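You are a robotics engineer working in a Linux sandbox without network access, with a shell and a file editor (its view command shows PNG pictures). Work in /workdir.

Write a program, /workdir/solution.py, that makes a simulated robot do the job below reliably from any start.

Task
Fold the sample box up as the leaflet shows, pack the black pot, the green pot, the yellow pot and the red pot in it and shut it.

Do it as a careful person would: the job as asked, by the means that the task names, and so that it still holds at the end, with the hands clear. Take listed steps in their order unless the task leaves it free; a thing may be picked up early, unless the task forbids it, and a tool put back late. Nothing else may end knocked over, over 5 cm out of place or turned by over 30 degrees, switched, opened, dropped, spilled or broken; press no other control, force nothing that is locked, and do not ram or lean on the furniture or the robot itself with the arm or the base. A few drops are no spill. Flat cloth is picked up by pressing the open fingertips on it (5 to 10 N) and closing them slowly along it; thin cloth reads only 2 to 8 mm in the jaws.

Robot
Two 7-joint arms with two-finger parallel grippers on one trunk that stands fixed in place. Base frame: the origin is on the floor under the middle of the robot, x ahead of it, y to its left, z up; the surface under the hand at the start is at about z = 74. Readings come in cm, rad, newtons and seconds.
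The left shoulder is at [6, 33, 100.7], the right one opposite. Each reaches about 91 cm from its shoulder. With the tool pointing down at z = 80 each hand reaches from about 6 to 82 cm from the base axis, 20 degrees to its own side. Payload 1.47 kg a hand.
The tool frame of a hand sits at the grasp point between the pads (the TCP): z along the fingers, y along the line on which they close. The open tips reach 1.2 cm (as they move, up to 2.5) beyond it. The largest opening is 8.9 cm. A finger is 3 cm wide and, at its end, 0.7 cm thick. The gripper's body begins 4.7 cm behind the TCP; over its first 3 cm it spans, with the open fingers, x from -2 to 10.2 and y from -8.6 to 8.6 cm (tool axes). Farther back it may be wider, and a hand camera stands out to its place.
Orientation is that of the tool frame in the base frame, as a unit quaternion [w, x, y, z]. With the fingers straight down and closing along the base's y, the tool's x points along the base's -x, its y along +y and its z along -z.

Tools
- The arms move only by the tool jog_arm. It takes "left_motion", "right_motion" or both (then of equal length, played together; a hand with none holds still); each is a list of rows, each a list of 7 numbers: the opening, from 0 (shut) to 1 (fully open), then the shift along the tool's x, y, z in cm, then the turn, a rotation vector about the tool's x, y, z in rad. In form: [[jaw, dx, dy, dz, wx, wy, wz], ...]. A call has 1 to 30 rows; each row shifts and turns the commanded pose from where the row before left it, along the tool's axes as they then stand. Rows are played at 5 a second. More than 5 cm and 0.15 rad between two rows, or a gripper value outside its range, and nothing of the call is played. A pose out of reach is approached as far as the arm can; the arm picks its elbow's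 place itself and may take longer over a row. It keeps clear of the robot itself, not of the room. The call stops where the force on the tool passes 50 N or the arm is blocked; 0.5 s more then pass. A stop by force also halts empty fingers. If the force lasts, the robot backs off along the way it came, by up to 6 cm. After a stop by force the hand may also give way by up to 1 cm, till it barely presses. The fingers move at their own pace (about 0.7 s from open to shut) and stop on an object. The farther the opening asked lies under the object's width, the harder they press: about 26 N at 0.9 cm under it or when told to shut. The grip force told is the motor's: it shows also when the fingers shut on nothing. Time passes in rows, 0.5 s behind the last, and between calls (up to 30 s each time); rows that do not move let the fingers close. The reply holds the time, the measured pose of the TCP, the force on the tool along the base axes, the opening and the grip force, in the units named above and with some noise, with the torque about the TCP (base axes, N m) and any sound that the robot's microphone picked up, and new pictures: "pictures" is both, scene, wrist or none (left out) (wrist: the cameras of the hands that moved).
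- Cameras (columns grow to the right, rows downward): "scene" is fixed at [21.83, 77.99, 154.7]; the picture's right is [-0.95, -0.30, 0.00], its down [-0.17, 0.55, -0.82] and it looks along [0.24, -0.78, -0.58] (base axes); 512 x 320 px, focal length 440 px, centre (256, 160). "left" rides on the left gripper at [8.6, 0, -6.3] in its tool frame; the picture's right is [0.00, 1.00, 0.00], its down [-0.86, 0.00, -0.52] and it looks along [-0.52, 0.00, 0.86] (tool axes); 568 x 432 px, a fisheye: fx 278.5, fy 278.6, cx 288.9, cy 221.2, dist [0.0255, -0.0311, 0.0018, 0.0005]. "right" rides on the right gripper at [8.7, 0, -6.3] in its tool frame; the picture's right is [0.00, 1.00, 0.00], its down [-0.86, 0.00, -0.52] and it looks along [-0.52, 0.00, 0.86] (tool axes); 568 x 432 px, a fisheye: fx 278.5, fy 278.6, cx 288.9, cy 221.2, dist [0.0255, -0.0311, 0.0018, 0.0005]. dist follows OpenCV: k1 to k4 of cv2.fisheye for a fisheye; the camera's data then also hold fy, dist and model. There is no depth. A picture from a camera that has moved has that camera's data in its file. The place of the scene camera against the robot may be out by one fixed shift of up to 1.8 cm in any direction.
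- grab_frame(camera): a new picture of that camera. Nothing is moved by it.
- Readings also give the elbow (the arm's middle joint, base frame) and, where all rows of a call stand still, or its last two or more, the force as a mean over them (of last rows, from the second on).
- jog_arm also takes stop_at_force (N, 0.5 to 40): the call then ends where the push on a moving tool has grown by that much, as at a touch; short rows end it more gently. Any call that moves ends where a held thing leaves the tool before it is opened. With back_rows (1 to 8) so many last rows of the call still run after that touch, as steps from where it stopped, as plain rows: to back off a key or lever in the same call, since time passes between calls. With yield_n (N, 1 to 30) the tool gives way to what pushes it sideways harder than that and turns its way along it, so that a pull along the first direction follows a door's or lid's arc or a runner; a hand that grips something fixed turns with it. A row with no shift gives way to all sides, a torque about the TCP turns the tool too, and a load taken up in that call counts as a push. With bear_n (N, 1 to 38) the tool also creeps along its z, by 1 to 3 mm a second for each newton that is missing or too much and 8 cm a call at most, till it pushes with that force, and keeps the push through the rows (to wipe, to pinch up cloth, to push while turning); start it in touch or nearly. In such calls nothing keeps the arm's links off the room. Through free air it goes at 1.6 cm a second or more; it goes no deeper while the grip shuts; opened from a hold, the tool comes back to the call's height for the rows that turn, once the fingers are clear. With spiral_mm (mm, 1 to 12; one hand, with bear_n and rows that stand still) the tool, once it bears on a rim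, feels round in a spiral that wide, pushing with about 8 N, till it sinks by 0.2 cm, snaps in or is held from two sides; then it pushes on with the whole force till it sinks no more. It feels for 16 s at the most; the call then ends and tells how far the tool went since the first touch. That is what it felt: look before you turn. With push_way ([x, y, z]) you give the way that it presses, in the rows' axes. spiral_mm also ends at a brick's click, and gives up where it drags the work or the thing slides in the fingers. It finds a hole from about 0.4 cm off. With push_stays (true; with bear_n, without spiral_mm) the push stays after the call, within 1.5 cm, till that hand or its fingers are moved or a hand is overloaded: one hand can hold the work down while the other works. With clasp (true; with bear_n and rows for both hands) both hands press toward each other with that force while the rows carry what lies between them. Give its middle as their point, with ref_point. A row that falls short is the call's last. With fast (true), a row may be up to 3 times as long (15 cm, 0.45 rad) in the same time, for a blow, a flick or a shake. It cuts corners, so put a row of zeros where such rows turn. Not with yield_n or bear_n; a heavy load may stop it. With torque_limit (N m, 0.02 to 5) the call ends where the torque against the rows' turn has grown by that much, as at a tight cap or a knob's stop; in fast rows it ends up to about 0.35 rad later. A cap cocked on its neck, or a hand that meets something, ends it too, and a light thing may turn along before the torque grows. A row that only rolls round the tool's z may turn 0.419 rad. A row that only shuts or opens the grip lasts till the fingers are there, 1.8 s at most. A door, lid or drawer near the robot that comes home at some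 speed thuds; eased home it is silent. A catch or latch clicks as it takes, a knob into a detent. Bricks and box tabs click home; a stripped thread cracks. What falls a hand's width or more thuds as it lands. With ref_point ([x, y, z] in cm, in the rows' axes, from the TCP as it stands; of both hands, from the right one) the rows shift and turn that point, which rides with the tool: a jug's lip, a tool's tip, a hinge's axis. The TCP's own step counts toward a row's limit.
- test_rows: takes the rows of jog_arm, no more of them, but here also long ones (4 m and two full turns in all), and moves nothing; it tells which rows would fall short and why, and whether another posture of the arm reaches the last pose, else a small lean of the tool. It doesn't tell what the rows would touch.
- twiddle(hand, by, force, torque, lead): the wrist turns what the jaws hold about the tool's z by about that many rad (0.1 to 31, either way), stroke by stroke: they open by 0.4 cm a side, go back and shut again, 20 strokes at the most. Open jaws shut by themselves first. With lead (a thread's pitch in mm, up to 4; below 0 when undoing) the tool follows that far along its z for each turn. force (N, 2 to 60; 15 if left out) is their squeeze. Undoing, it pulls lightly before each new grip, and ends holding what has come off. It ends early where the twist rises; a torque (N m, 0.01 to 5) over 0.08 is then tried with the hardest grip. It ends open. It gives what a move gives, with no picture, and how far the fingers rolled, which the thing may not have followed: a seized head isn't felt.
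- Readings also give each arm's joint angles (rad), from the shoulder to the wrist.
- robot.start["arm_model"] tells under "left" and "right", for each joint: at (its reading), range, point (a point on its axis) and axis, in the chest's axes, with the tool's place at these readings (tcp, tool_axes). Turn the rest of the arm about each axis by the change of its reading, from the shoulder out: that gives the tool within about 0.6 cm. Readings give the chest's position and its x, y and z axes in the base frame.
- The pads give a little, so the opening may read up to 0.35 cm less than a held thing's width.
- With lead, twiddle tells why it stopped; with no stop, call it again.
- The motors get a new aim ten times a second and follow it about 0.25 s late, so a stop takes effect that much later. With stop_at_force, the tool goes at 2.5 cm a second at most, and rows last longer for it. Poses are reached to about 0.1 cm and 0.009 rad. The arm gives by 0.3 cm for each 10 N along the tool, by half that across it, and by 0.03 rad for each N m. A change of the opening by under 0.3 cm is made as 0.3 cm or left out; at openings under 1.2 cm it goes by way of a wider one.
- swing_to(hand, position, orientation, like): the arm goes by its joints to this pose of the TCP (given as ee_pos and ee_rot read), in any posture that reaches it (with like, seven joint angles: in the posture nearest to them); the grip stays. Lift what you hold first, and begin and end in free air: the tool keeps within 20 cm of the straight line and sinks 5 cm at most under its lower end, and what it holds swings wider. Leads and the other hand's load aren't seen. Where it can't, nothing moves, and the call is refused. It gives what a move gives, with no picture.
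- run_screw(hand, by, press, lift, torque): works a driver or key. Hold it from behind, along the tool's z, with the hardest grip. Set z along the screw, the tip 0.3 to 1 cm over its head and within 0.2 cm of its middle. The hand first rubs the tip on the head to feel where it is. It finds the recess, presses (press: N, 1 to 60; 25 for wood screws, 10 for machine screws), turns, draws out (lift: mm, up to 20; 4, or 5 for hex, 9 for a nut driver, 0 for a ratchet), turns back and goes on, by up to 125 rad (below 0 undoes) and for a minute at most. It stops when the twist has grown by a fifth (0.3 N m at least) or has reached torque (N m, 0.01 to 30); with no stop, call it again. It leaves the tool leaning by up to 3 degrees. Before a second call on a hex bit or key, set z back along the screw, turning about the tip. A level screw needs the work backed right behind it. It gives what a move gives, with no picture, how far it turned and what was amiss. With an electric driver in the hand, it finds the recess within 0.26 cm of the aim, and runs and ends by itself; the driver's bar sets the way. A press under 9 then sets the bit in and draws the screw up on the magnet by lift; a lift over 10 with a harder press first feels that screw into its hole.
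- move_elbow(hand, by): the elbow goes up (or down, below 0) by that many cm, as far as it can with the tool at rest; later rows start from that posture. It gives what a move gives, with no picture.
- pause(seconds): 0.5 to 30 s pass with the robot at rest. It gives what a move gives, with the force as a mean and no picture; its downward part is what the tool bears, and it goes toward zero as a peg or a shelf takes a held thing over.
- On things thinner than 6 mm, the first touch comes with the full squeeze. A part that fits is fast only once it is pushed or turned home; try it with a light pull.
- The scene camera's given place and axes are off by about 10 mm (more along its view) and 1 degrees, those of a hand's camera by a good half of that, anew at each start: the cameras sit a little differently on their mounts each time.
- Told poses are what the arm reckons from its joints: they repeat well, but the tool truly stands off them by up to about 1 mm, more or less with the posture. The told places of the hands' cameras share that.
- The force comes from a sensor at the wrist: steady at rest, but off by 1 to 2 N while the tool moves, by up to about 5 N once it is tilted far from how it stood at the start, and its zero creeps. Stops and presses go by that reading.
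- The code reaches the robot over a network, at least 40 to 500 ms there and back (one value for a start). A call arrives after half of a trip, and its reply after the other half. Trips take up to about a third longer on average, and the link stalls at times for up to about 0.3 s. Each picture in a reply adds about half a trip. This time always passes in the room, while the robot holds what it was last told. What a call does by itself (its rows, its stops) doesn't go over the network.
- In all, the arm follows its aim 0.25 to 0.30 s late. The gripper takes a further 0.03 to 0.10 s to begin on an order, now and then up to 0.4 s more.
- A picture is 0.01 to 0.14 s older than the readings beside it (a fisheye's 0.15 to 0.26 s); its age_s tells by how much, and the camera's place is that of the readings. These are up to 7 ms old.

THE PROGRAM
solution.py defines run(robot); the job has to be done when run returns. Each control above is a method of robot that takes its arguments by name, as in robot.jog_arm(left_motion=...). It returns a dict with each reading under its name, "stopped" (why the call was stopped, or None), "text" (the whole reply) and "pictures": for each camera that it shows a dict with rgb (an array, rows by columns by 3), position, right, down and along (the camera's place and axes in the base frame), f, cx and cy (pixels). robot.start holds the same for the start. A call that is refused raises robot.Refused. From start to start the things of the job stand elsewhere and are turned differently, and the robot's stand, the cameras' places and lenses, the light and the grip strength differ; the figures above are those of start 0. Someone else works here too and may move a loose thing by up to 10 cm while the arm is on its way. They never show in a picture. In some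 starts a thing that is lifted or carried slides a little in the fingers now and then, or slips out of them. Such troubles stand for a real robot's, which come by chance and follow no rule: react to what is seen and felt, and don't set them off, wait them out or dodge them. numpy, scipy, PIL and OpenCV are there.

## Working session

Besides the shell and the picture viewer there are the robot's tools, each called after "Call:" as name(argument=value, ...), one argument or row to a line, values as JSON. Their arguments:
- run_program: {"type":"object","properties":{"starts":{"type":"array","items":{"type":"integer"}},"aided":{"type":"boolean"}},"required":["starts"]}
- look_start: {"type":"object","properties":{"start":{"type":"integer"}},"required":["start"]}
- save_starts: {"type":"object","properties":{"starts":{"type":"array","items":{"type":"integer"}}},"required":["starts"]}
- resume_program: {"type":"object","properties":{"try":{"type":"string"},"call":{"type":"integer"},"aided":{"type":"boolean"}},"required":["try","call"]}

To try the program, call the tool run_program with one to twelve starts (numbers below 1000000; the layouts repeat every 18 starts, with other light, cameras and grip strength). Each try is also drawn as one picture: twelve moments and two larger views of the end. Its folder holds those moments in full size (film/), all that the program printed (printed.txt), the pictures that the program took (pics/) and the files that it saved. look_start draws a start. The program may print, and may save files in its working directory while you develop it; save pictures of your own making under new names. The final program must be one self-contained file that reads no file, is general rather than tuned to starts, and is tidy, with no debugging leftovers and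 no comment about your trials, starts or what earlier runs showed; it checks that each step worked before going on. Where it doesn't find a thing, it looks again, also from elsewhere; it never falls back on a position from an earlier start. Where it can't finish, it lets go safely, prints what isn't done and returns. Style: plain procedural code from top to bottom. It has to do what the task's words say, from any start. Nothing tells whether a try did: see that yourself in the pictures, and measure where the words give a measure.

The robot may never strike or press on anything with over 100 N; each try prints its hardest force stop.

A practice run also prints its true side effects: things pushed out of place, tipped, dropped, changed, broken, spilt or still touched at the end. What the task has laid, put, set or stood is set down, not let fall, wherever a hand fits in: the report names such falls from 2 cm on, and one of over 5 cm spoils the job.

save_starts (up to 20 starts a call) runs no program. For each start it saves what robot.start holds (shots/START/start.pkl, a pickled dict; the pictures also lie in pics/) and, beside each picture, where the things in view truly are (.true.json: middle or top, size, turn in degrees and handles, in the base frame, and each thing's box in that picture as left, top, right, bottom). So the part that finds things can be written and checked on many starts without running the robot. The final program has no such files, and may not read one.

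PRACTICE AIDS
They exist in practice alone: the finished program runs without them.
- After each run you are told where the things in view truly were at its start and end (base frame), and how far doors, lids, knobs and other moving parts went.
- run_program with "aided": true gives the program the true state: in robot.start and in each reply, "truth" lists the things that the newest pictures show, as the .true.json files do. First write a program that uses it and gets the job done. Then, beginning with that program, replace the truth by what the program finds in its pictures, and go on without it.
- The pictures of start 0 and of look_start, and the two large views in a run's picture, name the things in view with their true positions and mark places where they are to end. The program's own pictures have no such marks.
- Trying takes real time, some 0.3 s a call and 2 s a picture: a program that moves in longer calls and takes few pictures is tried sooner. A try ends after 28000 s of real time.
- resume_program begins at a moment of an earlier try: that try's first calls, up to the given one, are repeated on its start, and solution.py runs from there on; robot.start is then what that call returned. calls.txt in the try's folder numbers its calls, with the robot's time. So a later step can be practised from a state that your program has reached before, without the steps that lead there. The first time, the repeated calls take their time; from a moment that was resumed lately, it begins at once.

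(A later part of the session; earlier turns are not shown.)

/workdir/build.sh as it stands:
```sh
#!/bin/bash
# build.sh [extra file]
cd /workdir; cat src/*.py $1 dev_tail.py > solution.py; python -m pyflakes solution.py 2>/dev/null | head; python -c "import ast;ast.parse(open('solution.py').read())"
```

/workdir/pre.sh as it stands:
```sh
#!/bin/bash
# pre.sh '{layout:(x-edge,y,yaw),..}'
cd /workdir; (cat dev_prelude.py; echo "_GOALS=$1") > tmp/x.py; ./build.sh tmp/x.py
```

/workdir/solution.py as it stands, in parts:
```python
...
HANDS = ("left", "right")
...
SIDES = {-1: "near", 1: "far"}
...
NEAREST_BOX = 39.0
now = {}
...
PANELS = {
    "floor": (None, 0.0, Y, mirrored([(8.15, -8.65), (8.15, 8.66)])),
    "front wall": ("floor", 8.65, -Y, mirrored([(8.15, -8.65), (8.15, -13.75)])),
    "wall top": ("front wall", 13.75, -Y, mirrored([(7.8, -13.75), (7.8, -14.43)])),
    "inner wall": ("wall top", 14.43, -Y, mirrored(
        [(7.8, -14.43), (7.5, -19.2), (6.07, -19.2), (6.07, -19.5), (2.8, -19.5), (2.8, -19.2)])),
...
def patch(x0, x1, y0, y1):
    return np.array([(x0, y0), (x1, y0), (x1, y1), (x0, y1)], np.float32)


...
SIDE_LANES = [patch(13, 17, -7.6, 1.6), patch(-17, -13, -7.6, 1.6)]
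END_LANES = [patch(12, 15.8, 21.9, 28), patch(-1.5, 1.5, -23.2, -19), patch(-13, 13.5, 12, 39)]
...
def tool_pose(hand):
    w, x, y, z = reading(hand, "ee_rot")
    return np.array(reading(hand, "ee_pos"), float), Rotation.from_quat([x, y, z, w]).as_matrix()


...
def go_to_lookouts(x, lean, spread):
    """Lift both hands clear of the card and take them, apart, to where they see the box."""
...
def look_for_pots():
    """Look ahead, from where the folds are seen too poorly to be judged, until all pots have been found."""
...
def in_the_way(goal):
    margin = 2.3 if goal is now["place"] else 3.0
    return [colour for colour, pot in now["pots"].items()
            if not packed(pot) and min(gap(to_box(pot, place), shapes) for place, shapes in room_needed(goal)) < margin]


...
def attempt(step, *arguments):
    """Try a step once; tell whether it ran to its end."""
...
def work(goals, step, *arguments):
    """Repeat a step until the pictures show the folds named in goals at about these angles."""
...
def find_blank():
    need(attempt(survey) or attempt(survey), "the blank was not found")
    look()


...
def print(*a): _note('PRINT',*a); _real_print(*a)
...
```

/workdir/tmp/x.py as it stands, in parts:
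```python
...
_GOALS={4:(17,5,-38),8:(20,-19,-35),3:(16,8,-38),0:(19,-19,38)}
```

```bash
cd /workdir && cat > dev_prelude.py <<'EOF'
_LAY={0:(45.7,-18.5),1:(34.7,-13.6),2:(46.2,-13.4),3:(35.7,-0.2),4:(39.1,-7.7),5:(44.7,-10.9),6:(43.3,0.1),7:(39.3,-18.8),8:(53.3,-1.5),9:(47.1,-9.7),10:(44.6,6.8),11:(42.7,-3.5),12:(39.5,-10.8),13:(36.3,-13.9),14:(50.5,-0.4),15:(36.5,7.3),16:(50.8,-6.3),17:(44.5,-11.1)}
def _prelude(robot):
    global feel_table, standing_sides, fold_side
    now.update(robot=robot, reply=robot.start, clicks=0, holding=None, table=74.0, mirror=1,
               place=np.array([45.0, 0.0, 0.0]), angles=dict.fromkeys(PANELS, 0.0),
               mounts={hand: np.zeros(6) for hand in HANDS})
    now["arm model"] = robot.start["arm_model"]
    now["aim"] = {hand: (*tool_pose(hand), 0.0) for hand in HANDS}
    find_blank()
    k=min(_LAY,key=lambda k:np.linalg.norm(now['place'][:2]-_LAY[k]))
    d,y,yaw=_GOALS[k]; goal=(round(float(now['edge']+d),1),y,yaw)
    pre=1 if goal[0]>NEAREST_BOX+3 else -1
    work({f"{SIDES[pre]} side": 84.5}, fold_side, pre)
    lanes=SIDE_LANES[:],END_LANES[:]; SIDE_LANES[:]=[patch(0,1,0,1)]; END_LANES[:]=[patch(0,1,0,1)]
    for _ in range(10):
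        look_for_pots(); w=in_the_way(goal)
        if w: attempt(put_aside,w[0],goal); continue
        if np.abs((now['place']-goal)/[1.5,2,3]).max()<1: break
        attempt(slide_box,goal)
    SIDE_LANES[:],END_LANES[:]=lanes
    ok=np.abs((now['place']-goal)/[3,4,8]).max()<1
    print('PRELUDE',goal,np.round(now['place'],1),{c:np.round(p[:2]).tolist() for c,p in now['pots'].items()})
    go_to_lookouts(-2,-10,4)
    s=robot.start; angles=dict(now['angles'])
    for h in HANDS:
        try: r=robot.swing_to(hand=h,position=list(s[h+'_ee_pos']),orientation=list(s[h+'_ee_rot']),like=list(s[h+'_joint angles']))
        except robot.Refused as e: print('refused',e)
    r=robot.jog_arm(left_motion=[[1,0,0,0,0,0,0]]*5,right_motion=[[1,0,0,0,0,0,0]]*5)
    robot.start={**s,**r}; now.clear()
    _ft,_ss,_fs=feel_table,standing_sides,fold_side
    def feel_table():
        now['angles']=dict(angles); _ft()
    def standing_sides(): return [x for x in _ss() if x!=pre]
    def fold_side(side):
        if side!=pre: _fs(side)
    print('PRELUDE DONE, call',robot.n)
    return ok
EOF
./pre.sh '{2:(17,5,-35),8:(19,-18,-30),16:(18,8,40),1:(15,-5,40),4:(14,8,-35),3:(16,-10,-38),13:(14,8,36),0:(18,-15,35),17:(13,8,-36),10:(12,-19,36),12:(12,12,-36),9:(20,14,25)}'; tail -12 solution.py
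```

```text
_run=run
def run(robot):
    rb=_Robot(robot)
    try:
        if 'RESUME' in globals():
            L=_pk.load(open(RESUME[0],'rb')); e=[l for l in L if l['n']==RESUME[1]][0]
            now.update(e['now']); now.update(robot=rb,reply=[l for l in L if l['n']<=RESUME[1] and l['name']!='grab_frame'][-1]['r']); rb.n=RESUME[1]
            RESUME[2](rb)
        else:
            if '_GOALS' not in globals() or _prelude(rb): _run(rb)
    finally:
        _pk.dump(_LOG,open('log.pkl','wb')); open('out.txt','w').write('\n'.join(_OUT))
```

Call:
run_program(
  starts=[380,386,394,379,382,381,391,378,395,388,390,387],
  aided=true,
)

```text
start 380: the program ran to its end; ended at 1152 s after 471 calls; force stops 0; side effects: none; picture: runs/079_start380/film.png
truly, at the start (base frame, cm): sample box middle [46.2, -13.4, 74.1], turned 0.0 degrees; black pot middle [69.9, -6.7, 75.2], turned -136.0 degrees; sample box inside top [46.2, -13.3, 74.3], turned 0.0 degrees; green pot middle [63.2, -4.7, 75.2], turned 101.0 degrees; yellow pot middle [64.3, -19.2, 75.2], turned -63.0 degrees; red pot middle [73.7, -26.8, 75.2], turned -101.0 degrees; sample box lid middle [46.3, 8.5, 74.1], turned to 0.0 degrees (shut 90.0, open 0.0); sample box left lid wing middle [36.6, 8.9, 74.1], turned to 0.0 degrees (shut 90.0, open 0.0); sample box lid flap middle [46.3, 18.7, 74.1], turned to 0.0 degrees (shut 90.0, open 0.0); sample box right lid wing middle [56.0, 8.8, 74.1], turned to 0.0 degrees (shut 90.0, open 0.0); sample box back wall middle [46.3, -2.2, 74.1], turned to -0.0 degrees (shut 90.0, open 0.0); sample box left back ear middle [35.6, -2.2, 74.1], turned to 0.0 degrees (shut 90.0, open 0.0); sample box wall top middle [46.2, -27.5,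 74.1], turned to -0.0 degrees (shut 90.0, open 0.0); sample box front wall middle [46.2, -24.7, 74.1], turned to -0.0 degrees (shut 90.0, open 0.0); sample box inner wall middle [46.2, -30.4, 74.1], turned to -0.0 degrees (shut 90.0, open 0.0); sample box right back ear middle [57.0, -2.3, 74.1], turned to 0.0 degrees (shut 90.0, open 0.0)
truly, at the end (base frame, cm): sample box inside top [49.5, -5.9, 74.3], turned -1.0 degrees; sample box wall top middle [49.4, -14.5, 79.3], turned to 88.0 degrees (shut 90.0, open 0.0); sample box front wall middle [49.4, -14.8, 76.7], turned to 89.4 degrees (shut 90.0, open 0.0); sample box inner wall middle [49.4, -14.1, 76.8], turned to 91.1 degrees (shut 90.0, open 0.0); sample box lid flap middle [49.4, -13.6, 76.5], turned to 85.1 degrees (shut 90.0, open 0.0); sample box lid middle [49.6, -5.4, 78.9], turned to 94.6 degrees (shut 90.0, open 0.0); sample box left lid wing middle [42.0, -5.5, 76.9], turned to 93.9 degrees (shut 90.0, open 0.0); sample box left side middle [41.4, -6.0, 76.7], turned to 89.7 degrees (shut 90.0, open 0.0); sample box right lid wing middle [57.2, -5.8, 76.9], turned to 92.7 degrees (shut 90.0, open 0.0); sample box right side middle [57.7, -6.3, 76.7], turned to 89.7 degrees (shut 90.0, open 0.0); sample box back wall middle [49.7, 2.6, 76.7], turned to 87.7 degrees (shut 90.0, open 0.0)
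truly, parts that move: sample box lid turns from 90 (shut) to 0 (open) degrees: 0 at the start, -0.3 to 94.6 on the way, 94.6 at the end; sample box left lid wing turns from 90 (shut) to 0 (open) degrees: 0 at the start, -0.1 to 163.1 on the way, 93.9 at the end; sample box lid flap turns from 90 (shut) to 0 (open) degrees: 0 at the start, 0 to 124.5 on the way, 85.1 at the end; sample box right lid wing turns from 90 (shut) to 0 (open) degrees: 0 at the start, 0 to 161.5 on the way, 92.7 at the end; sample box back wall turns from 90 (shut) to 0 (open) degrees: -0 at the start, -1 to 90.5 on the way, 87.7 at the end; sample box left back ear turns from 90 (shut) to 0 (open) degrees: 0 at the start, -28.7 to 165.4 on the way, 92.2 at the end; sample box wall top turns from 90 (shut) to 0 (open) degrees: -0 at the start, -0.5 to 89.7 on the way, 88 at the end; sample box front wall turns from 90 (shut) to 0 (open) degrees: -0 at the start, -0.1 to 90.6 on the way, 89.4 at the end
put_aside: the green pot was not caught
PRELUDE (51.8, 5, -35) [ 51.8   4.6 -34.9] {'green': [65.0, -13.0], 'black': [70.0, -7.0], 'red': [74.0, -27.0], 'yellow': [67.0, -24.0]}
PRELUDE DONE, call 125
The box is folded, packed and shut.

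start 386: the program ran to its end; ended at 325 s after 164 calls; force stops 0; side effects: none; picture: runs/079_start386/film.png
truly, at the start (base frame, cm): sample box middle [53.3, -1.6, 74.1], turned -5.0 degrees; black pot middle [71.9, 27.8, 75.2], turned 73.0 degrees; sample box inside top [53.3, -1.4, 74.3], turned -5.0 degrees; green pot middle [72.4, 18.6, 75.2], turned 83.0 degrees; yellow pot middle [70.5, 11.5, 75.2], turned -153.0 degrees; red pot middle [72.0, -6.2, 75.2], turned 126.0 degrees; sample box left lid wing middle [45.5, 21.5, 74.1], turned to 0.0 degrees (shut 90.0, open 0.0); sample box lid middle [55.2, 20.3, 74.1], turned to 0.0 degrees (shut 90.0, open 0.0); sample box lid flap middle [56.0, 30.5, 74.1], turned to 0.0 degrees (shut 90.0, open 0.0); sample box left front ear middle [41.7, -11.8, 74.1], turned to -0.0 degrees (shut 90.0, open 0.0); sample box left back ear middle [43.6, 10.5, 74.1], turned to 0.0 degrees (shut 90.0, open 0.0); sample box front wall middle [52.3, -12.7, 74.1], turned to -0.0 degrees (shut 90.0, open 0.0); sample box wall top middle [52.1, -15.6, 74.1], turned to -0.0 degrees (shut 90.0, open 0.0); sample box inner wall middle [51.8, -18.5, 74.1], turned to -0.0 degrees (shut 90.0, open 0.0); sample box back wall middle [54.2, 9.6, 74.1], turned to -0.0 degrees (shut 90.0, open 0.0); sample box left side middle [42.6, -0.6, 74.1], turned to -0.0 degrees (shut 90.0, open 0.0)
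truly, at the end (base frame, cm): sample box middle [54.0, -18.2, 74.1], turned -30.0 degrees; black pot middle [71.9, 27.8, 75.2], turned 73.0 degrees; sample box inside top [54.1, -18.0, 74.3], turned -30.0 degrees; green pot middle [65.8, 33.0, 75.2], turned 83.0 degrees; yellow pot middle [71.7, 38.0, 75.2], turned -153.0 degrees; red pot middle [71.7, -22.1, 75.2], turned 127.0 degrees; sample box leaflet middle [87.6, 13.9, 87.3], turned -89.0 degrees; sample box lid flap middle [70.2, 9.6, 74.1], turned to 0.0 degrees (shut 90.0, open 0.0); sample box right front ear middle [55.9, -32.3, 76.7], turned to -10.1 degrees (shut 90.0, open 0.0); sample box inner wall middle [45.4, -32.8, 74.2], turned to -0.0 degrees (shut 90.0, open 0.0); sample box wall top middle [46.8, -30.4, 74.2], turned to -0.0 degrees (shut 90.0, open 0.0); sample box right lid wing middle [73.6, -3.9, 74.2], turned to 0.0 degrees (shut 90.0, open 0.0); sample box lid middle [65.0, 0.7, 74.2], turned to -0.0 degrees (shut 90.0, open 0.0); sample box front wall middle [48.3, -27.9, 74.2], turned to 0.1 degrees (shut 90.0, open 0.0); sample box left lid wing middle [56.8, 5.9, 74.2], turned to 0.2 degrees (shut 90.0, open 0.0); sample box right back ear middle [67.2, -13.0, 76.7], turned to -10.1 degrees (shut 90.0, open 0.0)
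truly, parts that move: sample box left lid wing turns from 90 (shut) to 0 (open) degrees: 0 at the start, 0 to 0.2 on the way, 0.2 at the end; sample box lid turns from 90 (shut) to 0 (open) degrees: 0 at the start, -0.1 to 0.2 on the way, -0 at the end; sample box lid flap turns from 90 (shut) to 0 (open) degrees: 0 at the start, 0 to 0 on the way, 0 at the end; sample box left front ear turns from 90 (shut) to 0 (open) degrees: -0 at the start, -0 to 0.2 on the way, 0.2 at the end; sample box left back ear turns from 90 (shut) to 0 (open) degrees: 0 at the start, 0 to 0.2 on the way, 0.1 at the end; sample box front wall turns from 90 (shut) to 0 (open) degrees: -0 at the start, -0 to 0.1 on the way, 0.1 at the end; sample box wall top turns from 90 (shut) to 0 (open) degrees: -0 at the start, -0 to -0 on the way, -0 at the end; sample box inner wall turns from 90 (shut) to 0 (open) degrees: -0 at the start, -0 to -0 on the way, -0 at the end
PRELUDE (53.8, -18, -30) [ 54.  -18.2 -30.3] {'black': [72.0, 28.0], 'green': [66.0, 33.0], 'red': [72.0, -22.0], 'yellow': [72.0, 38.0]}
PRELUDE DONE, call 129
Gave up: these pots were not found: yellow
Not done: fold walls, fold lid, pack pots, shut box

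start 394: the program ran to its end; ended at 1169 s after 433 calls; force stops 0; side effects: none; picture: runs/079_start394/film.png
truly, at the start (base frame, cm): sample box middle [50.8, -6.3, 74.1], turned 13.0 degrees; black pot middle [65.7, 23.7, 75.2], turned -81.0 degrees; sample box inside top [50.7, -6.1, 74.3], turned 13.0 degrees; green pot middle [69.6, 4.1, 75.2], turned -91.0 degrees; yellow pot middle [73.1, -9.9, 75.2], turned -38.0 degrees; red pot middle [76.0, -18.0, 75.2], turned -143.0 degrees; sample box inner wall middle [54.7, -22.8, 74.1], turned to -0.0 degrees (shut 90.0, open 0.0); sample box left front ear middle [43.0, -19.7, 74.1], turned to -0.0 degrees (shut 90.0, open 0.0); sample box wall top middle [54.0, -20.0, 74.1], turned to -0.0 degrees (shut 90.0, open 0.0); sample box front wall middle [53.4, -17.2, 74.1], turned to -0.0 degrees (shut 90.0, open 0.0); sample box lid flap middle [43.3, 25.0, 74.1], turned to 0.0 degrees (shut 90.0, open 0.0); sample box lid middle [45.7, 15.1, 74.1], turned to 0.0 degrees (shut 90.0, open 0.0); sample box left lid wing middle [36.2, 13.1, 74.1], turned to 0.0 degrees (shut 90.0, open 0.0); sample box left side middle [40.3, -8.7, 74.1], turned to -0.0 degrees (shut 90.0, open 0.0); sample box right front ear middle [63.8, -14.7, 74.1], turned to -0.0 degrees (shut 90.0, open 0.0); sample box right lid wing middle [55.0, 17.6, 74.1], turned to 0.0 degrees (shut 90.0, open 0.0)
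truly, at the end (base frame, cm): sample box inside top [49.3, -5.7, 74.3], turned 0.0 degrees; sample box wall top middle [49.4, -14.2, 79.3], turned to 88.2 degrees (shut 90.0, open 0.0); sample box front wall middle [49.4, -14.5, 76.7], turned to 89.4 degrees (shut 90.0, open 0.0); sample box inner wall middle [49.4, -13.8, 76.8], turned to 91.0 degrees (shut 90.0, open 0.0); sample box lid flap middle [49.4, -13.4, 76.5], turned to 85.3 degrees (shut 90.0, open 0.0); sample box lid middle [49.3, -5.1, 78.9], turned to 94.5 degrees (shut 90.0, open 0.0); sample box left lid wing middle [41.7, -5.4, 76.9], turned to 91.9 degrees (shut 90.0, open 0.0); sample box left side middle [41.2, -5.9, 76.7], turned to 89.7 degrees (shut 90.0, open 0.0); sample box right lid wing middle [56.9, -5.3, 76.9], turned to 93.1 degrees (shut 90.0, open 0.0); sample box right side middle [57.5, -5.8, 76.7], turned to 89.7 degrees (shut 90.0, open 0.0); sample box back wall middle [49.3, 2.9, 76.7], turned to 87.8 degrees (shut 90.0, open 0.0)
truly, parts that move: sample box inner wall turns from 90 (shut) to 0 (open) degrees: -0 at the start, -0 to 127.3 on the way, 91 at the end; sample box left front ear turns from 90 (shut) to 0 (open) degrees: -0 at the start, -16.8 to 163.2 on the way, 89.6 at the end; sample box wall top turns from 90 (shut) to 0 (open) degrees: -0 at the start, -0 to 90 on the way, 88.2 at the end; sample box front wall turns from 90 (shut) to 0 (open) degrees: -0 at the start, -0.1 to 90.6 on the way, 89.4 at the end; sample box lid flap turns from 90 (shut) to 0 (open) degrees: 0 at the start, 0 to 122.5 on the way, 85.3 at the end; sample box lid turns from 90 (shut) to 0 (open) degrees: 0 at the start, -0.6 to 94.5 on the way, 94.5 at the end; sample box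 left lid wing turns from 90 (shut) to 0 (open) degrees: 0 at the start, -0.1 to 158.7 on the way, 91.9 at the end; sample box left side turns from 90 (shut) to 0 (open) degrees: -0 at the start, -0.1 to 142.1 on the way, 89.7 at the end
PRELUDE (53.0, 8, 40) [53.2  8.1 40.3] {'green': [72.0, 12.0], 'red': [76.0, -18.0], 'black': [70.0, 23.0], 'yellow': [73.0, -10.0]}
PRELUDE DONE, call 94
The box is folded, packed and shut.

start 379: the program crashed; ended at 285 s after 151 calls; force stops 0; side effects: none; picture: runs/079_start379/film.png
truly, at the start (base frame, cm): sample box middle [34.7, -13.6, 74.1], turned -6.0 degrees; black pot middle [54.8, -4.4, 75.2], turned -26.0 degrees; sample box inside top [34.8, -13.5, 74.3], turned -6.0 degrees; green pot middle [50.2, 19.9, 75.2], turned 35.0 degrees; yellow pot middle [55.1, 7.9, 75.2], turned -29.0 degrees; red pot middle [54.4, -12.2, 75.2], turned 117.0 degrees; sample box right front ear middle [44.3, -25.9, 74.1], turned to -0.0 degrees (shut 90.0, open 0.0); sample box right side middle [45.4, -14.7, 74.1], turned to -0.0 degrees (shut 90.0, open 0.0); sample box lid flap middle [38.0, 18.4, 74.1], turned to 0.0 degrees (shut 90.0, open 0.0); sample box right lid wing middle [46.6, 7.5, 74.1], turned to 0.0 degrees (shut 90.0, open 0.0); sample box front wall middle [33.6, -24.8, 74.1], turned to -0.0 degrees (shut 90.0, open 0.0); sample box wall top middle [33.3, -27.7, 74.1], turned to -0.0 degrees (shut 90.0, open 0.0); sample box right back ear middle [46.5, -3.6, 74.1], turned to 0.0 degrees (shut 90.0, open 0.0); sample box lid middle [37.0, 8.2, 74.1], turned to 0.0 degrees (shut 90.0, open 0.0); sample box inner wall middle [33.0, -30.5, 74.1], turned to -0.0 degrees (shut 90.0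, open 0.0); sample box leaflet middle [71.0, 1.9, 87.3], turned -91.0 degrees
truly, at the end (base frame, cm): sample box middle [35.0, -13.7, 74.1], turned -5.0 degrees; black pot middle [55.2, 2.4, 75.2], turned -39.0 degrees; sample box inside top [35.0, -13.5, 74.3], turned -5.0 degrees; green pot middle [57.1, 26.2, 75.2], turned 35.0 degrees; yellow pot middle [57.0, 34.1, 75.2], turned -29.0 degrees; red pot middle [56.9, -18.1, 75.2], turned 117.0 degrees; sample box left front ear middle [23.6, -23.9, 75.3], turned to 0.0 degrees (shut 90.0, open 0.0); sample box left lid wing middle [27.5, 9.4, 74.2], turned to -0.0 degrees (shut 90.0, open 0.0); sample box front wall middle [34.0, -24.9, 74.2], turned to 0.0 degrees (shut 90.0, open 0.0); sample box lid middle [37.1, 8.1, 74.2], turned to -0.2 degrees (shut 90.0, open 0.0); sample box left back ear middle [25.7, -1.6, 75.3], turned to 0.2 degrees (shut 90.0, open 0.0); sample box wall top middle [33.7, -27.8, 74.2], turned to -0.0 degrees (shut 90.0, open 0.0); sample box left side middle [24.6, -12.7, 75.3], turned to 25.7 degrees (shut 90.0, open 0.0); sample box inner wall middle [33.4, -30.6, 74.2], turned to -0.0 degrees (shut 90.0, open 0.0); sample box back wall middle [36.1, -2.5, 74.2], turned to 0.1 degrees (shut 90.0, open 0.0); sample box lid flap middle [38.1, 18.3, 74.2], turned to -0.0 degrees (shut 90.0, open 0.0)
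truly, parts that move: sample box right front ear turns from 90 (shut) to 0 (open) degrees: -0 at the start, -0 to -0 on the way, 0 at the end; sample box right side turns from 90 (shut) to 0 (open) degrees: -0 at the start, -0 to 0.2 on the way, 0.2 at the end; sample box lid flap turns from 90 (shut) to 0 (open) degrees: 0 at the start, 0 to 0 on the way, -0 at the end; sample box right lid wing turns from 90 (shut) to 0 (open) degrees: 0 at the start, 0 to 0 on the way, 0 at the end; sample box front wall turns from 90 (shut) to 0 (open) degrees: -0 at the start, -0 to -0 on the way, 0 at the end; sample box wall top turns from 90 (shut) to 0 (open) degrees: -0 at the start, -0 to -0 on the way, -0 at the end; sample box right back ear turns from 90 (shut) to 0 (open) degrees: 0 at the start, 0 to 0.2 on the way, 0.2 at the end; sample box lid turns from 90 (shut) to 0 (open) degrees: 0 at the start, -0.2 to 0 on the way, -0.2 at the end
put_aside: the black pot was not caught
fold_side: a pose was out of reach
fold_side: a pose was out of reach
fold_side: a pose was out of reach
fold_side: a pose was out of reach
fold_side: a pose was out of reach
Traceback (most recent call last):
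  File "solution.py", line 1411, in run
    if '_GOALS' not in globals() or _prelude(rb): _run(rb)
                                    ~~~~~~~~^^^^
  File "solution.py", line 1331, in _prelude
    work({f"{SIDES[pre]} side": 84.5}, fold_side, pre)
    ~~~~^^^^^^^^^^^^^^^^^^^^^^^^^^^^^^^^^^^^^^^^^^^^^^
  File "solution.py", line 1274, in work
    need(False, f"could not fold the {', '.join(goals)}")
    ~~~~^^^^^^^^^^^^^^^^^^^^^^^^^^^^^^^^^^^^^^^^^^^^^^^^^
  File "solution.py", line 56, in need
    raise RuntimeError(complaint)
RuntimeError: could not fold the near side

start 382: the program ran to its end; ended at 1013 s after 406 calls; force stops 0; side effects: none; picture: runs/079_start382/film.png
truly, at the start (base frame, cm): sample box middle [39.1, -7.7, 74.1], turned -4.0 degrees; black pot middle [57.5, 8.1, 75.2], turned -38.0 degrees; sample box inside top [39.1, -7.5, 74.3], turned -4.0 degrees; green pot middle [49.9, -28.2, 75.2], turned -153.0 degrees; yellow pot middle [56.9, -6.9, 75.2], turned -82.0 degrees; red pot middle [57.3, -14.6, 75.2], turned -52.0 degrees; sample box right back ear middle [50.6, 2.7, 74.1], turned to 0.0 degrees (shut 90.0, open 0.0); sample box back wall middle [39.9, 3.5, 74.1], turned to -0.0 degrees (shut 90.0, open 0.0); sample box right lid wing middle [50.4, 13.8, 74.1], turned to 0.0 degrees (shut 90.0, open 0.0); sample box lid middle [40.7, 14.2, 74.1], turned to 0.0 degrees (shut 90.0, open 0.0); sample box right side middle [49.8, -8.5, 74.1], turned to -0.0 degrees (shut 90.0, open 0.0); sample box left back ear middle [29.3, 4.2, 74.1], turned to 0.0 degrees (shut 90.0, open 0.0); sample box left lid wing middle [31.1, 15.2, 74.1], turned to 0.0 degrees (shut 90.0, open 0.0); sample box lid flap middle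 [41.4, 24.4, 74.1], turned to 0.0 degrees (shut 90.0, open 0.0); sample box right front ear middle [49.0, -19.7, 74.1], turned to -0.0 degrees (shut 90.0, open 0.0); sample box inner wall middle [37.9, -24.6, 74.1], turned to -0.0 degrees (shut 90.0, open 0.0)
truly, at the end (base frame, cm): sample box inside top [39.2, -5.7, 74.3], turned 0.0 degrees; sample box wall top middle [39.1, -14.3, 79.3], turned to 87.8 degrees (shut 90.0, open 0.0); sample box front wall middle [39.1, -14.6, 76.7], turned to 89.4 degrees (shut 90.0, open 0.0); sample box inner wall middle [39.2, -13.9, 76.8], turned to 91.4 degrees (shut 90.0, open 0.0); sample box lid flap middle [39.2, -13.4, 76.5], turned to 85.1 degrees (shut 90.0, open 0.0); sample box lid middle [39.2, -5.2, 78.9], turned to 94.6 degrees (shut 90.0, open 0.0); sample box left lid wing middle [31.6, -5.4, 76.9], turned to 92.8 degrees (shut 90.0, open 0.0); sample box left side middle [31.0, -5.9, 76.7], turned to 89.7 degrees (shut 90.0, open 0.0); sample box right lid wing middle [46.8, -5.5, 76.9], turned to 92.6 degrees (shut 90.0, open 0.0); sample box right side middle [47.4, -6.0, 76.7], turned to 89.7 degrees (shut 90.0, open 0.0); sample box back wall middle [39.3, 2.8, 76.7], turned to 87.7 degrees (shut 90.0, open 0.0); sample box leaflet middle [73.0, -4.5, 87.3], turned -94.0 degrees
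truly, parts that move: sample box right back ear turns from 90 (shut) to 0 (open) degrees: 0 at the start, -23.8 to 162.9 on the way, 90.8 at the end; sample box back wall turns from 90 (shut) to 0 (open) degrees: -0 at the start, -1 to 90.5 on the way, 87.7 at the end; sample box right lid wing turns from 90 (shut) to 0 (open) degrees: 0 at the start, 0 to 161.1 on the way, 92.6 at the end; sample box lid turns from 90 (shut) to 0 (open) degrees: 0 at the start, -0.7 to 94.6 on the way, 94.6 at the end; sample box right side turns from 90 (shut) to 0 (open) degrees: -0 at the start, -0 to 144.7 on the way, 89.7 at the end; sample box left back ear turns from 90 (shut) to 0 (open) degrees: 0 at the start, -26.3 to 162.8 on the way, 90.9 at the end; sample box left lid wing turns from 90 (shut) to 0 (open) degrees: 0 at the start, -0.1 to 161.7 on the way, 92.8 at the end; sample box lid flap turns from 90 (shut) to 0 (open) degrees: 0 at the start, 0 to 121.9 on the way, 85.1 at the end
put_aside: the yellow pot was not caught
PRELUDE (33.8, 8, -35) [ 33.8   8.1 -34.8] {'green': [50.0, -28.0], 'red': [57.0, -21.0], 'black': [57.0, 8.0], 'yellow': [59.0, 2.0]}
PRELUDE DONE, call 87
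The box is folded, packed and shut.

start 381: the program ran to its end; ended at 1326 s after 511 calls; force stops 1, the hardest at 56 N; side effects: none; picture: runs/079_start381/film.png
truly, at the start (base frame, cm): sample box middle [35.7, -0.2, 74.1], turned -160.0 degrees; black pot middle [55.9, 1.4, 75.2], turned 150.0 degrees; sample box inside top [35.7, -0.4, 74.3], turned -160.0 degrees; green pot middle [58.6, 11.6, 75.2], turned -14.0 degrees; yellow pot middle [54.6, 21.2, 75.2], turned 19.0 degrees; red pot middle [58.2, -12.2, 75.2], turned 171.0 degrees; sample box back wall middle [39.5, -10.8, 74.1], turned to -0.0 degrees (shut 90.0, open 0.0); sample box lid middle [43.2, -20.8, 74.1], turned to 0.0 degrees (shut 90.0, open 0.0); sample box left back ear middle [49.6, -7.0, 74.1], turned to 0.0 degrees (shut 90.0, open 0.0); sample box left lid wing middle [52.4, -17.8, 74.1], turned to 0.0 degrees (shut 90.0, open 0.0); sample box left front ear middle [41.8, 14.0, 74.1], turned to -0.0 degrees (shut 90.0, open 0.0); sample box right back ear middle [29.5, -14.4, 74.1], turned to 0.0 degrees (shut 90.0, open 0.0); sample box right lid wing middle [34.3, -24.5, 74.1], turned to 0.0 degrees (shut 90.0, open 0.0); sample box left side middle [45.7, 3.5, 74.1], turned to -0.0 degrees (shut 90.0, open 0.0); sample box lid flap middle [46.8, -30.4, 74.1], turned to 0.0 degrees (shut 90.0, open 0.0); sample box inner wall middle [29.8, 15.7, 74.1], turned to -0.0 degrees (shut 90.0, open 0.0)
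truly, at the end (base frame, cm): sample box inside top [39.4, 3.6, 74.3], turned -179.0 degrees; sample box wall top middle [39.2, 12.2, 79.3], turned to 88.1 degrees (shut 90.0, open 0.0); sample box front wall middle [39.2, 12.5, 76.7], turned to 89.4 degrees (shut 90.0, open 0.0); sample box inner wall middle [39.2, 11.8, 76.8], turned to 91.1 degrees (shut 90.0, open 0.0); sample box lid flap middle [39.2, 11.3, 76.5], turned to 85.1 degrees (shut 90.0, open 0.0); sample box lid middle [39.4, 3.1, 78.9], turned to 94.6 degrees (shut 90.0, open 0.0); sample box right lid wing middle [31.8, 3.2, 76.9], turned to 93.3 degrees (shut 90.0, open 0.0); sample box right side middle [31.3, 3.7, 76.7], turned to 90.9 degrees (shut 90.0, open 0.0); sample box left lid wing middle [47.0, 3.5, 76.9], turned to 92.1 degrees (shut 90.0, open 0.0); sample box left side middle [47.5, 4.0, 76.7], turned to 89.7 degrees (shut 90.0, open 0.0); sample box back wall middle [39.5, -5.0, 76.7], turned to 87.7 degrees (shut 90.0, open 0.0); sample box leaflet middle [73.8, 9.3, 87.3], turned -90.0 degrees
truly, parts that move: sample box back wall turns from 90 (shut) to 0 (open) degrees: -0 at the start, -1.1 to 90.5 on the way, 87.7 at the end; sample box lid turns from 90 (shut) to 0 (open) degrees: 0 at the start, -0.4 to 94.6 on the way, 94.6 at the end; sample box left back ear turns from 90 (shut) to 0 (open) degrees: 0 at the start, -24.4 to 164.1 on the way, 91.5 at the end; sample box left lid wing turns from 90 (shut) to 0 (open) degrees: 0 at the start, 0 to 160.1 on the way, 92.1 at the end; sample box left front ear turns from 90 (shut) to 0 (open) degrees: -0 at the start, -24.5 to 163.2 on the way, 89.6 at the end; sample box right back ear turns from 90 (shut) to 0 (open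) degrees: 0 at the start, -46.8 to 163.9 on the way, 91.6 at the end; sample box right lid wing turns from 90 (shut) to 0 (open) degrees: 0 at the start, -0.1 to 162.1 on the way, 93.3 at the end; sample box left side turns from 90 (shut) to 0 (open) degrees: -0 at the start, -0 to 144.9 on the way, 89.7 at the end
PRELUDE (35.8, -10, -38) [ 35.8 -10.  -38. ] {'black': [49.0, 26.0], 'green': [57.0, 29.0], 'red': [58.0, -12.0], 'yellow': [55.0, 21.0]}
PRELUDE DONE, call 192
go_to_lookouts: a move was stopped (stopped in row 1 (right hand): the force on the tool passed its limit at 56 N (the readings are from after the stop); the commanded pose is now the measured one)
The box is folded, packed and shut.

start 391: the program crashed; ended at 253 s after 137 calls; force stops 0; side effects: none; picture: runs/079_start391/film.png
truly, at the start (base frame, cm): sample box middle [36.3, -13.9, 74.1], turned -162.0 degrees; black pot middle [43.8, 9.2, 75.2], turned 62.0 degrees; sample box inside top [36.4, -14.0, 74.3], turned -162.0 degrees; green pot middle [50.7, 16.6, 75.2], turned 127.0 degrees; yellow pot middle [57.4, -2.9, 75.2], turned -96.0 degrees; red pot middle [56.7, -14.2, 75.2], turned 106.0 degrees; sample box left front ear middle [42.9, 0.2, 74.1], turned to -0.0 degrees (shut 90.0, open 0.0); sample box inner wall middle [31.0, 2.2, 74.1], turned to -0.0 degrees (shut 90.0, open 0.0); sample box wall top middle [31.9, -0.5, 74.1], turned to -0.0 degrees (shut 90.0, open 0.0); sample box back wall middle [39.9, -24.5, 74.1], turned to -0.0 degrees (shut 90.0, open 0.0); sample box front wall middle [32.8, -3.2, 74.1], turned to -0.0 degrees (shut 90.0, open 0.0); sample box left back ear middle [50.0, -21.1, 74.1], turned to 0.0 degrees (shut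 90.0, open 0.0); sample box left side middle [46.5, -10.5, 74.1], turned to -0.0 degrees (shut 90.0, open 0.0); sample box right back ear middle [29.7, -27.8, 74.1], turned to 0.0 degrees (shut 90.0, open 0.0); sample box lid middle [43.3, -34.7, 74.1], turned to 0.0 degrees (shut 90.0, open 0.0); sample box right side middle [26.2, -17.2, 74.1], turned to -0.0 degrees (shut 90.0, open 0.0)
truly, at the end (base frame, cm): sample box middle [36.6, -13.8, 74.1], turned -162.0 degrees; black pot middle [51.8, 24.2, 75.2], turned 63.0 degrees; sample box inside top [36.6, -13.9, 74.3], turned -162.0 degrees; green pot middle [56.8, 17.1, 75.2], turned 127.0 degrees; yellow pot middle [43.9, 24.2, 75.2], turned -96.0 degrees; red pot middle [56.8, 5.1, 75.2], turned 106.0 degrees; sample box inner wall middle [31.4, 2.4, 74.2], turned to -0.0 degrees (shut 90.0, open 0.0); sample box right front ear middle [24.7, -5.8, 76.7], turned to -9.9 degrees (shut 90.0, open 0.0); sample box wall top middle [32.3, -0.3, 74.2], turned to -0.0 degrees (shut 90.0, open 0.0); sample box left front ear middle [43.3, 0.2, 74.2], turned to 0.0 degrees (shut 90.0, open 0.0); sample box front wall middle [33.1, -3.1, 74.2], turned to 0.0 degrees (shut 90.0, open 0.0); sample box right side middle [28.7, -16.3, 76.7], turned to 86.2 degrees (shut 90.0, open 0.0); sample box left side middle [46.8, -10.5, 74.2], turned to 0.2 degrees (shut 90.0, open 0.0); sample box right back ear middle [31.6, -27.1, 76.7], turned to -9.9 degrees (shut 90.0, open 0.0); sample box back wall middle [40.0, -24.5, 74.2], turned to 0.1 degrees (shut 90.0, open 0.0); sample box leaflet middle [73.5, -4.1, 87.3], turned -93.0 degrees
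truly, parts that move: sample box left front ear turns from 90 (shut) to 0 (open) degrees: -0 at the start, -0 to -0 on the way, 0 at the end; sample box inner wall turns from 90 (shut) to 0 (open) degrees: -0 at the start, -0 to -0 on the way, -0 at the end; sample box wall top turns from 90 (shut) to 0 (open) degrees: -0 at the start, -0 to -0 on the way, -0 at the end; sample box back wall turns from 90 (shut) to 0 (open) degrees: -0 at the start, -0 to 0.2 on the way, 0.1 at the end; sample box front wall turns from 90 (shut) to 0 (open) degrees: -0 at the start, -0 to -0 on the way, 0 at the end; sample box left back ear turns from 90 (shut) to 0 (open) degrees: 0 at the start, 0 to 0.2 on the way, 0.2 at the end; sample box left side turns from 90 (shut) to 0 (open) degrees: -0 at the start, -0 to 0.2 on the way, 0.2 at the end; sample box right back ear turns from 90 (shut) to 0 (open) degrees: 0 at the start, -23.3 to 0.1 on the way, -9.9 at the end
go_to_lookouts: a pose was out of reach
go_to_lookouts: a move was stopped (stopped in row 2 (left hand): the arm was blocked (arm near the other arm); the commanded pose is now the measured one)
go_to_lookouts: a move was stopped (stopped in row 2 (left hand): the arm was blocked (arm near the other arm); the commanded pose is now the measured one)
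go_to_lookouts: a move was stopped (stopped in row 2 (left hand): the arm was blocked (arm near the other arm); the commanded pose is now the measured one)
go_to_lookouts: a move was stopped (stopped in row 2 (left hand): the arm was blocked (arm near the other arm); the commanded pose is now the measured one)
Traceback (most recent call last):
  File "solution.py", line 1411, in run
    if '_GOALS' not in globals() or _prelude(rb): _run(rb)
                                    ~~~~~~~~^^^^
  File "solution.py", line 1334, in _prelude
    look_for_pots(); w=in_the_way(goal)
    ~~~~~~~~~~~~~^^
  File "solution.py", line 607, in look_for_pots
    need(False, f"these pots were not found: {', '.join(missing)}")
    ~~~~^^^^^^^^^^^^^^^^^^^^^^^^^^^^^^^^^^^^^^^^^^^^^^^^^^^^^^^^^^^
  File "solution.py", line 56, in need
    raise RuntimeError(complaint)
RuntimeError: these pots were not found: yellow, red, black, green

start 378: the program ran to its end; ended at 1026 s after 425 calls; force stops 0; side effects: none; picture: runs/079_start378/film.png
truly, at the start (base frame, cm): sample box middle [45.7, -18.4, 74.1], turned -165.0 degrees; black pot middle [66.4, -24.6, 75.2], turned 146.0 degrees; sample box inside top [45.8, -18.6, 74.3], turned -165.0 degrees; green pot middle [64.5, 5.4, 75.2], turned -21.0 degrees; yellow pot middle [66.0, -0.9, 75.2], turned -92.0 degrees; red pot middle [62.6, -13.9, 75.2], turned -84.0 degrees; sample box back wall middle [48.7, -29.3, 74.1], turned to -0.0 degrees (shut 90.0, open 0.0); sample box lid middle [51.5, -39.6, 74.1], turned to 0.0 degrees (shut 90.0, open 0.0); sample box left back ear middle [59.0, -26.4, 74.1], turned to 0.0 degrees (shut 90.0, open 0.0); sample box left lid wing middle [60.9, -37.4, 74.1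], turned to 0.0 degrees (shut 90.0, open 0.0); sample box right back ear middle [38.3, -32.0, 74.1], turned to 0.0 degrees (shut 90.0, open 0.0); sample box right lid wing middle [42.2, -42.5, 74.1], turned to 0.0 degrees (shut 90.0, open 0.0); sample box lid flap middle [54.2, -49.5, 74.1], turned to 0.0 degrees (shut 90.0, open 0.0); sample box left side middle [56.1, -15.6, 74.1], turned to -0.0 degrees (shut 90.0, open 0.0); sample box right side middle [35.4, -21.2, 74.1], turned to -0.0 degrees (shut 90.0, open 0.0); sample box inner wall middle [41.3, -2.1, 74.1], turned to -0.0 degrees (shut 90.0, open 0.0)
truly, at the end (base frame, cm): sample box inside top [44.0, 3.8, 74.3], turned -180.0 degrees; sample box wall top middle [44.0, 12.3, 79.2], turned to 90.6 degrees (shut 90.0, open 0.0); sample box front wall middle [44.0, 12.7, 76.7], turned to 89.4 degrees (shut 90.0, open 0.0); sample box inner wall middle [44.0, 12.0, 76.7], turned to 88.6 degrees (shut 90.0, open 0.0); sample box lid flap middle [44.0, 11.5, 76.5], turned to 85.1 degrees (shut 90.0, open 0.0); sample box lid middle [44.0, 3.3, 78.9], turned to 94.6 degrees (shut 90.0, open 0.0); sample box right lid wing middle [36.4, 3.5, 76.9], turned to 91.8 degrees (shut 90.0, open 0.0); sample box right side middle [35.9, 3.9, 76.7], turned to 89.7 degrees (shut 90.0, open 0.0); sample box left lid wing middle [51.6, 3.6, 76.9], turned to 93.4 degrees (shut 90.0, open 0.0); sample box left side middle [52.2, 4.0, 76.7], turned to 89.7 degrees (shut 90.0, open 0.0); sample box back wall middle [44.1, -4.8, 76.7], turned to 87.7 degrees (shut 90.0, open 0.0)
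truly, parts that move: sample box back wall turns from 90 (shut) to 0 (open) degrees: -0 at the start, -0.7 to 90.5 on the way, 87.7 at the end; sample box lid turns from 90 (shut) to 0 (open) degrees: 0 at the start, -0.2 to 94.6 on the way, 94.6 at the end; sample box left back ear turns from 90 (shut) to 0 (open) degrees: 0 at the start, -26 to 162.6 on the way, 90.6 at the end; sample box left lid wing turns from 90 (shut) to 0 (open) degrees: 0 at the start, 0 to 162.9 on the way, 93.4 at the end; sample box right back ear turns from 90 (shut) to 0 (open) degrees: 0 at the start, -18.6 to 163.7 on the way, 91.4 at the end; sample box right lid wing turns from 90 (shut) to 0 (open) degrees: 0 at the start, -0.1 to 159.9 on the way, 91.8 at the end; sample box lid flap turns from 90 (shut) to 0 (open) degrees: 0 at the start, 0 to 118.3 on the way, 85.1 at the end; sample box left side turns from 90 (shut) to 0 (open) degrees: -0 at the start, -0 to 145.5 on the way, 89.7 at the end
PRELUDE (47.8, -15, 35) [ 48.  -14.9  35.3] {'green': [64.0, 5.0], 'black': [58.0, 1.0], 'red': [66.0, -11.0], 'yellow': [66.0, -1.0]}
PRELUDE DONE, call 94
The box is folded, packed and shut.

start 395: the program ran to its end; ended at 1084 s after 499 calls; force stops 0; side effects: none; picture: runs/079_start395/film.png
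truly, at the start (base frame, cm): sample box middle [44.5, -11.1, 74.1], turned 153.0 degrees; black pot middle [51.6, 14.6, 75.2], turned -137.0 degrees; sample box inside top [44.4, -11.2, 74.3], turned 153.0 degrees; green pot middle [66.6, -2.3, 75.2], turned 9.0 degrees; yellow pot middle [47.0, 28.6, 75.2], turned 152.0 degrees; red pot middle [65.7, -13.6, 75.2], turned 30.0 degrees; sample box leaflet middle [80.4, 5.1, 87.3], turned -90.0 degrees; sample box inner wall middle [52.1, 4.1, 74.1], turned to -0.0 degrees (shut 90.0, open 0.0); sample box wall top middle [50.8, 1.5, 74.1], turned to -0.0 degrees (shut 90.0, open 0.0); sample box back wall middle [39.5, -21.1, 74.1], turned to -0.0 degrees (shut 90.0, open 0.0); sample box left side middle [54.1, -15.9, 74.1], turned to -0.0 degrees (shut 90.0, open 0.0); sample box left back ear middle [49.1, -25.9, 74.1], turned to 0.0 degrees (shut 90.0, open 0.0); sample box front wall middle [49.6, -1.0, 74.1], turned to -0.0 degrees (shut 90.0, open 0.0); sample box right side middle [34.9, -6.3, 74.1], turned to -0.0 degrees (shut 90.0, open 0.0); sample box right back ear middle [30.0, -16.3, 74.1], turned to 0.0 degrees (shut 90.0, open 0.0); sample box left front ear middle [59.1, -5.8, 74.1], turned to -0.0 degrees (shut 90.0, open 0.0)
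truly, at the end (base frame, cm): sample box inside top [39.4, 5.8, 74.3], turned -179.0 degrees; sample box wall top middle [39.3, 14.3, 79.3], turned to 87.9 degrees (shut 90.0, open 0.0); sample box front wall middle [39.3, 14.7, 76.7], turned to 89.4 degrees (shut 90.0, open 0.0); sample box inner wall middle [39.3, 14.0, 76.8], turned to 91.3 degrees (shut 90.0, open 0.0); sample box lid flap middle [39.3, 13.5, 76.5], turned to 85.1 degrees (shut 90.0, open 0.0); sample box lid middle [39.4, 5.3, 78.9], turned to 94.6 degrees (shut 90.0, open 0.0); sample box right lid wing middle [31.8, 5.5, 76.9], turned to 93.7 degrees (shut 90.0, open 0.0); sample box right side middle [31.2, 5.9, 76.7], turned to 89.7 degrees (shut 90.0, open 0.0); sample box left lid wing middle [47.0, 5.6, 76.9], turned to 92.9 degrees (shut 90.0, open 0.0); sample box left side middle [47.6, 6.1, 76.7], turned to 89.7 degrees (shut 90.0, open 0.0); sample box back wall middle [39.5, -2.8, 76.7], turned to 87.7 degrees (shut 90.0, open 0.0)
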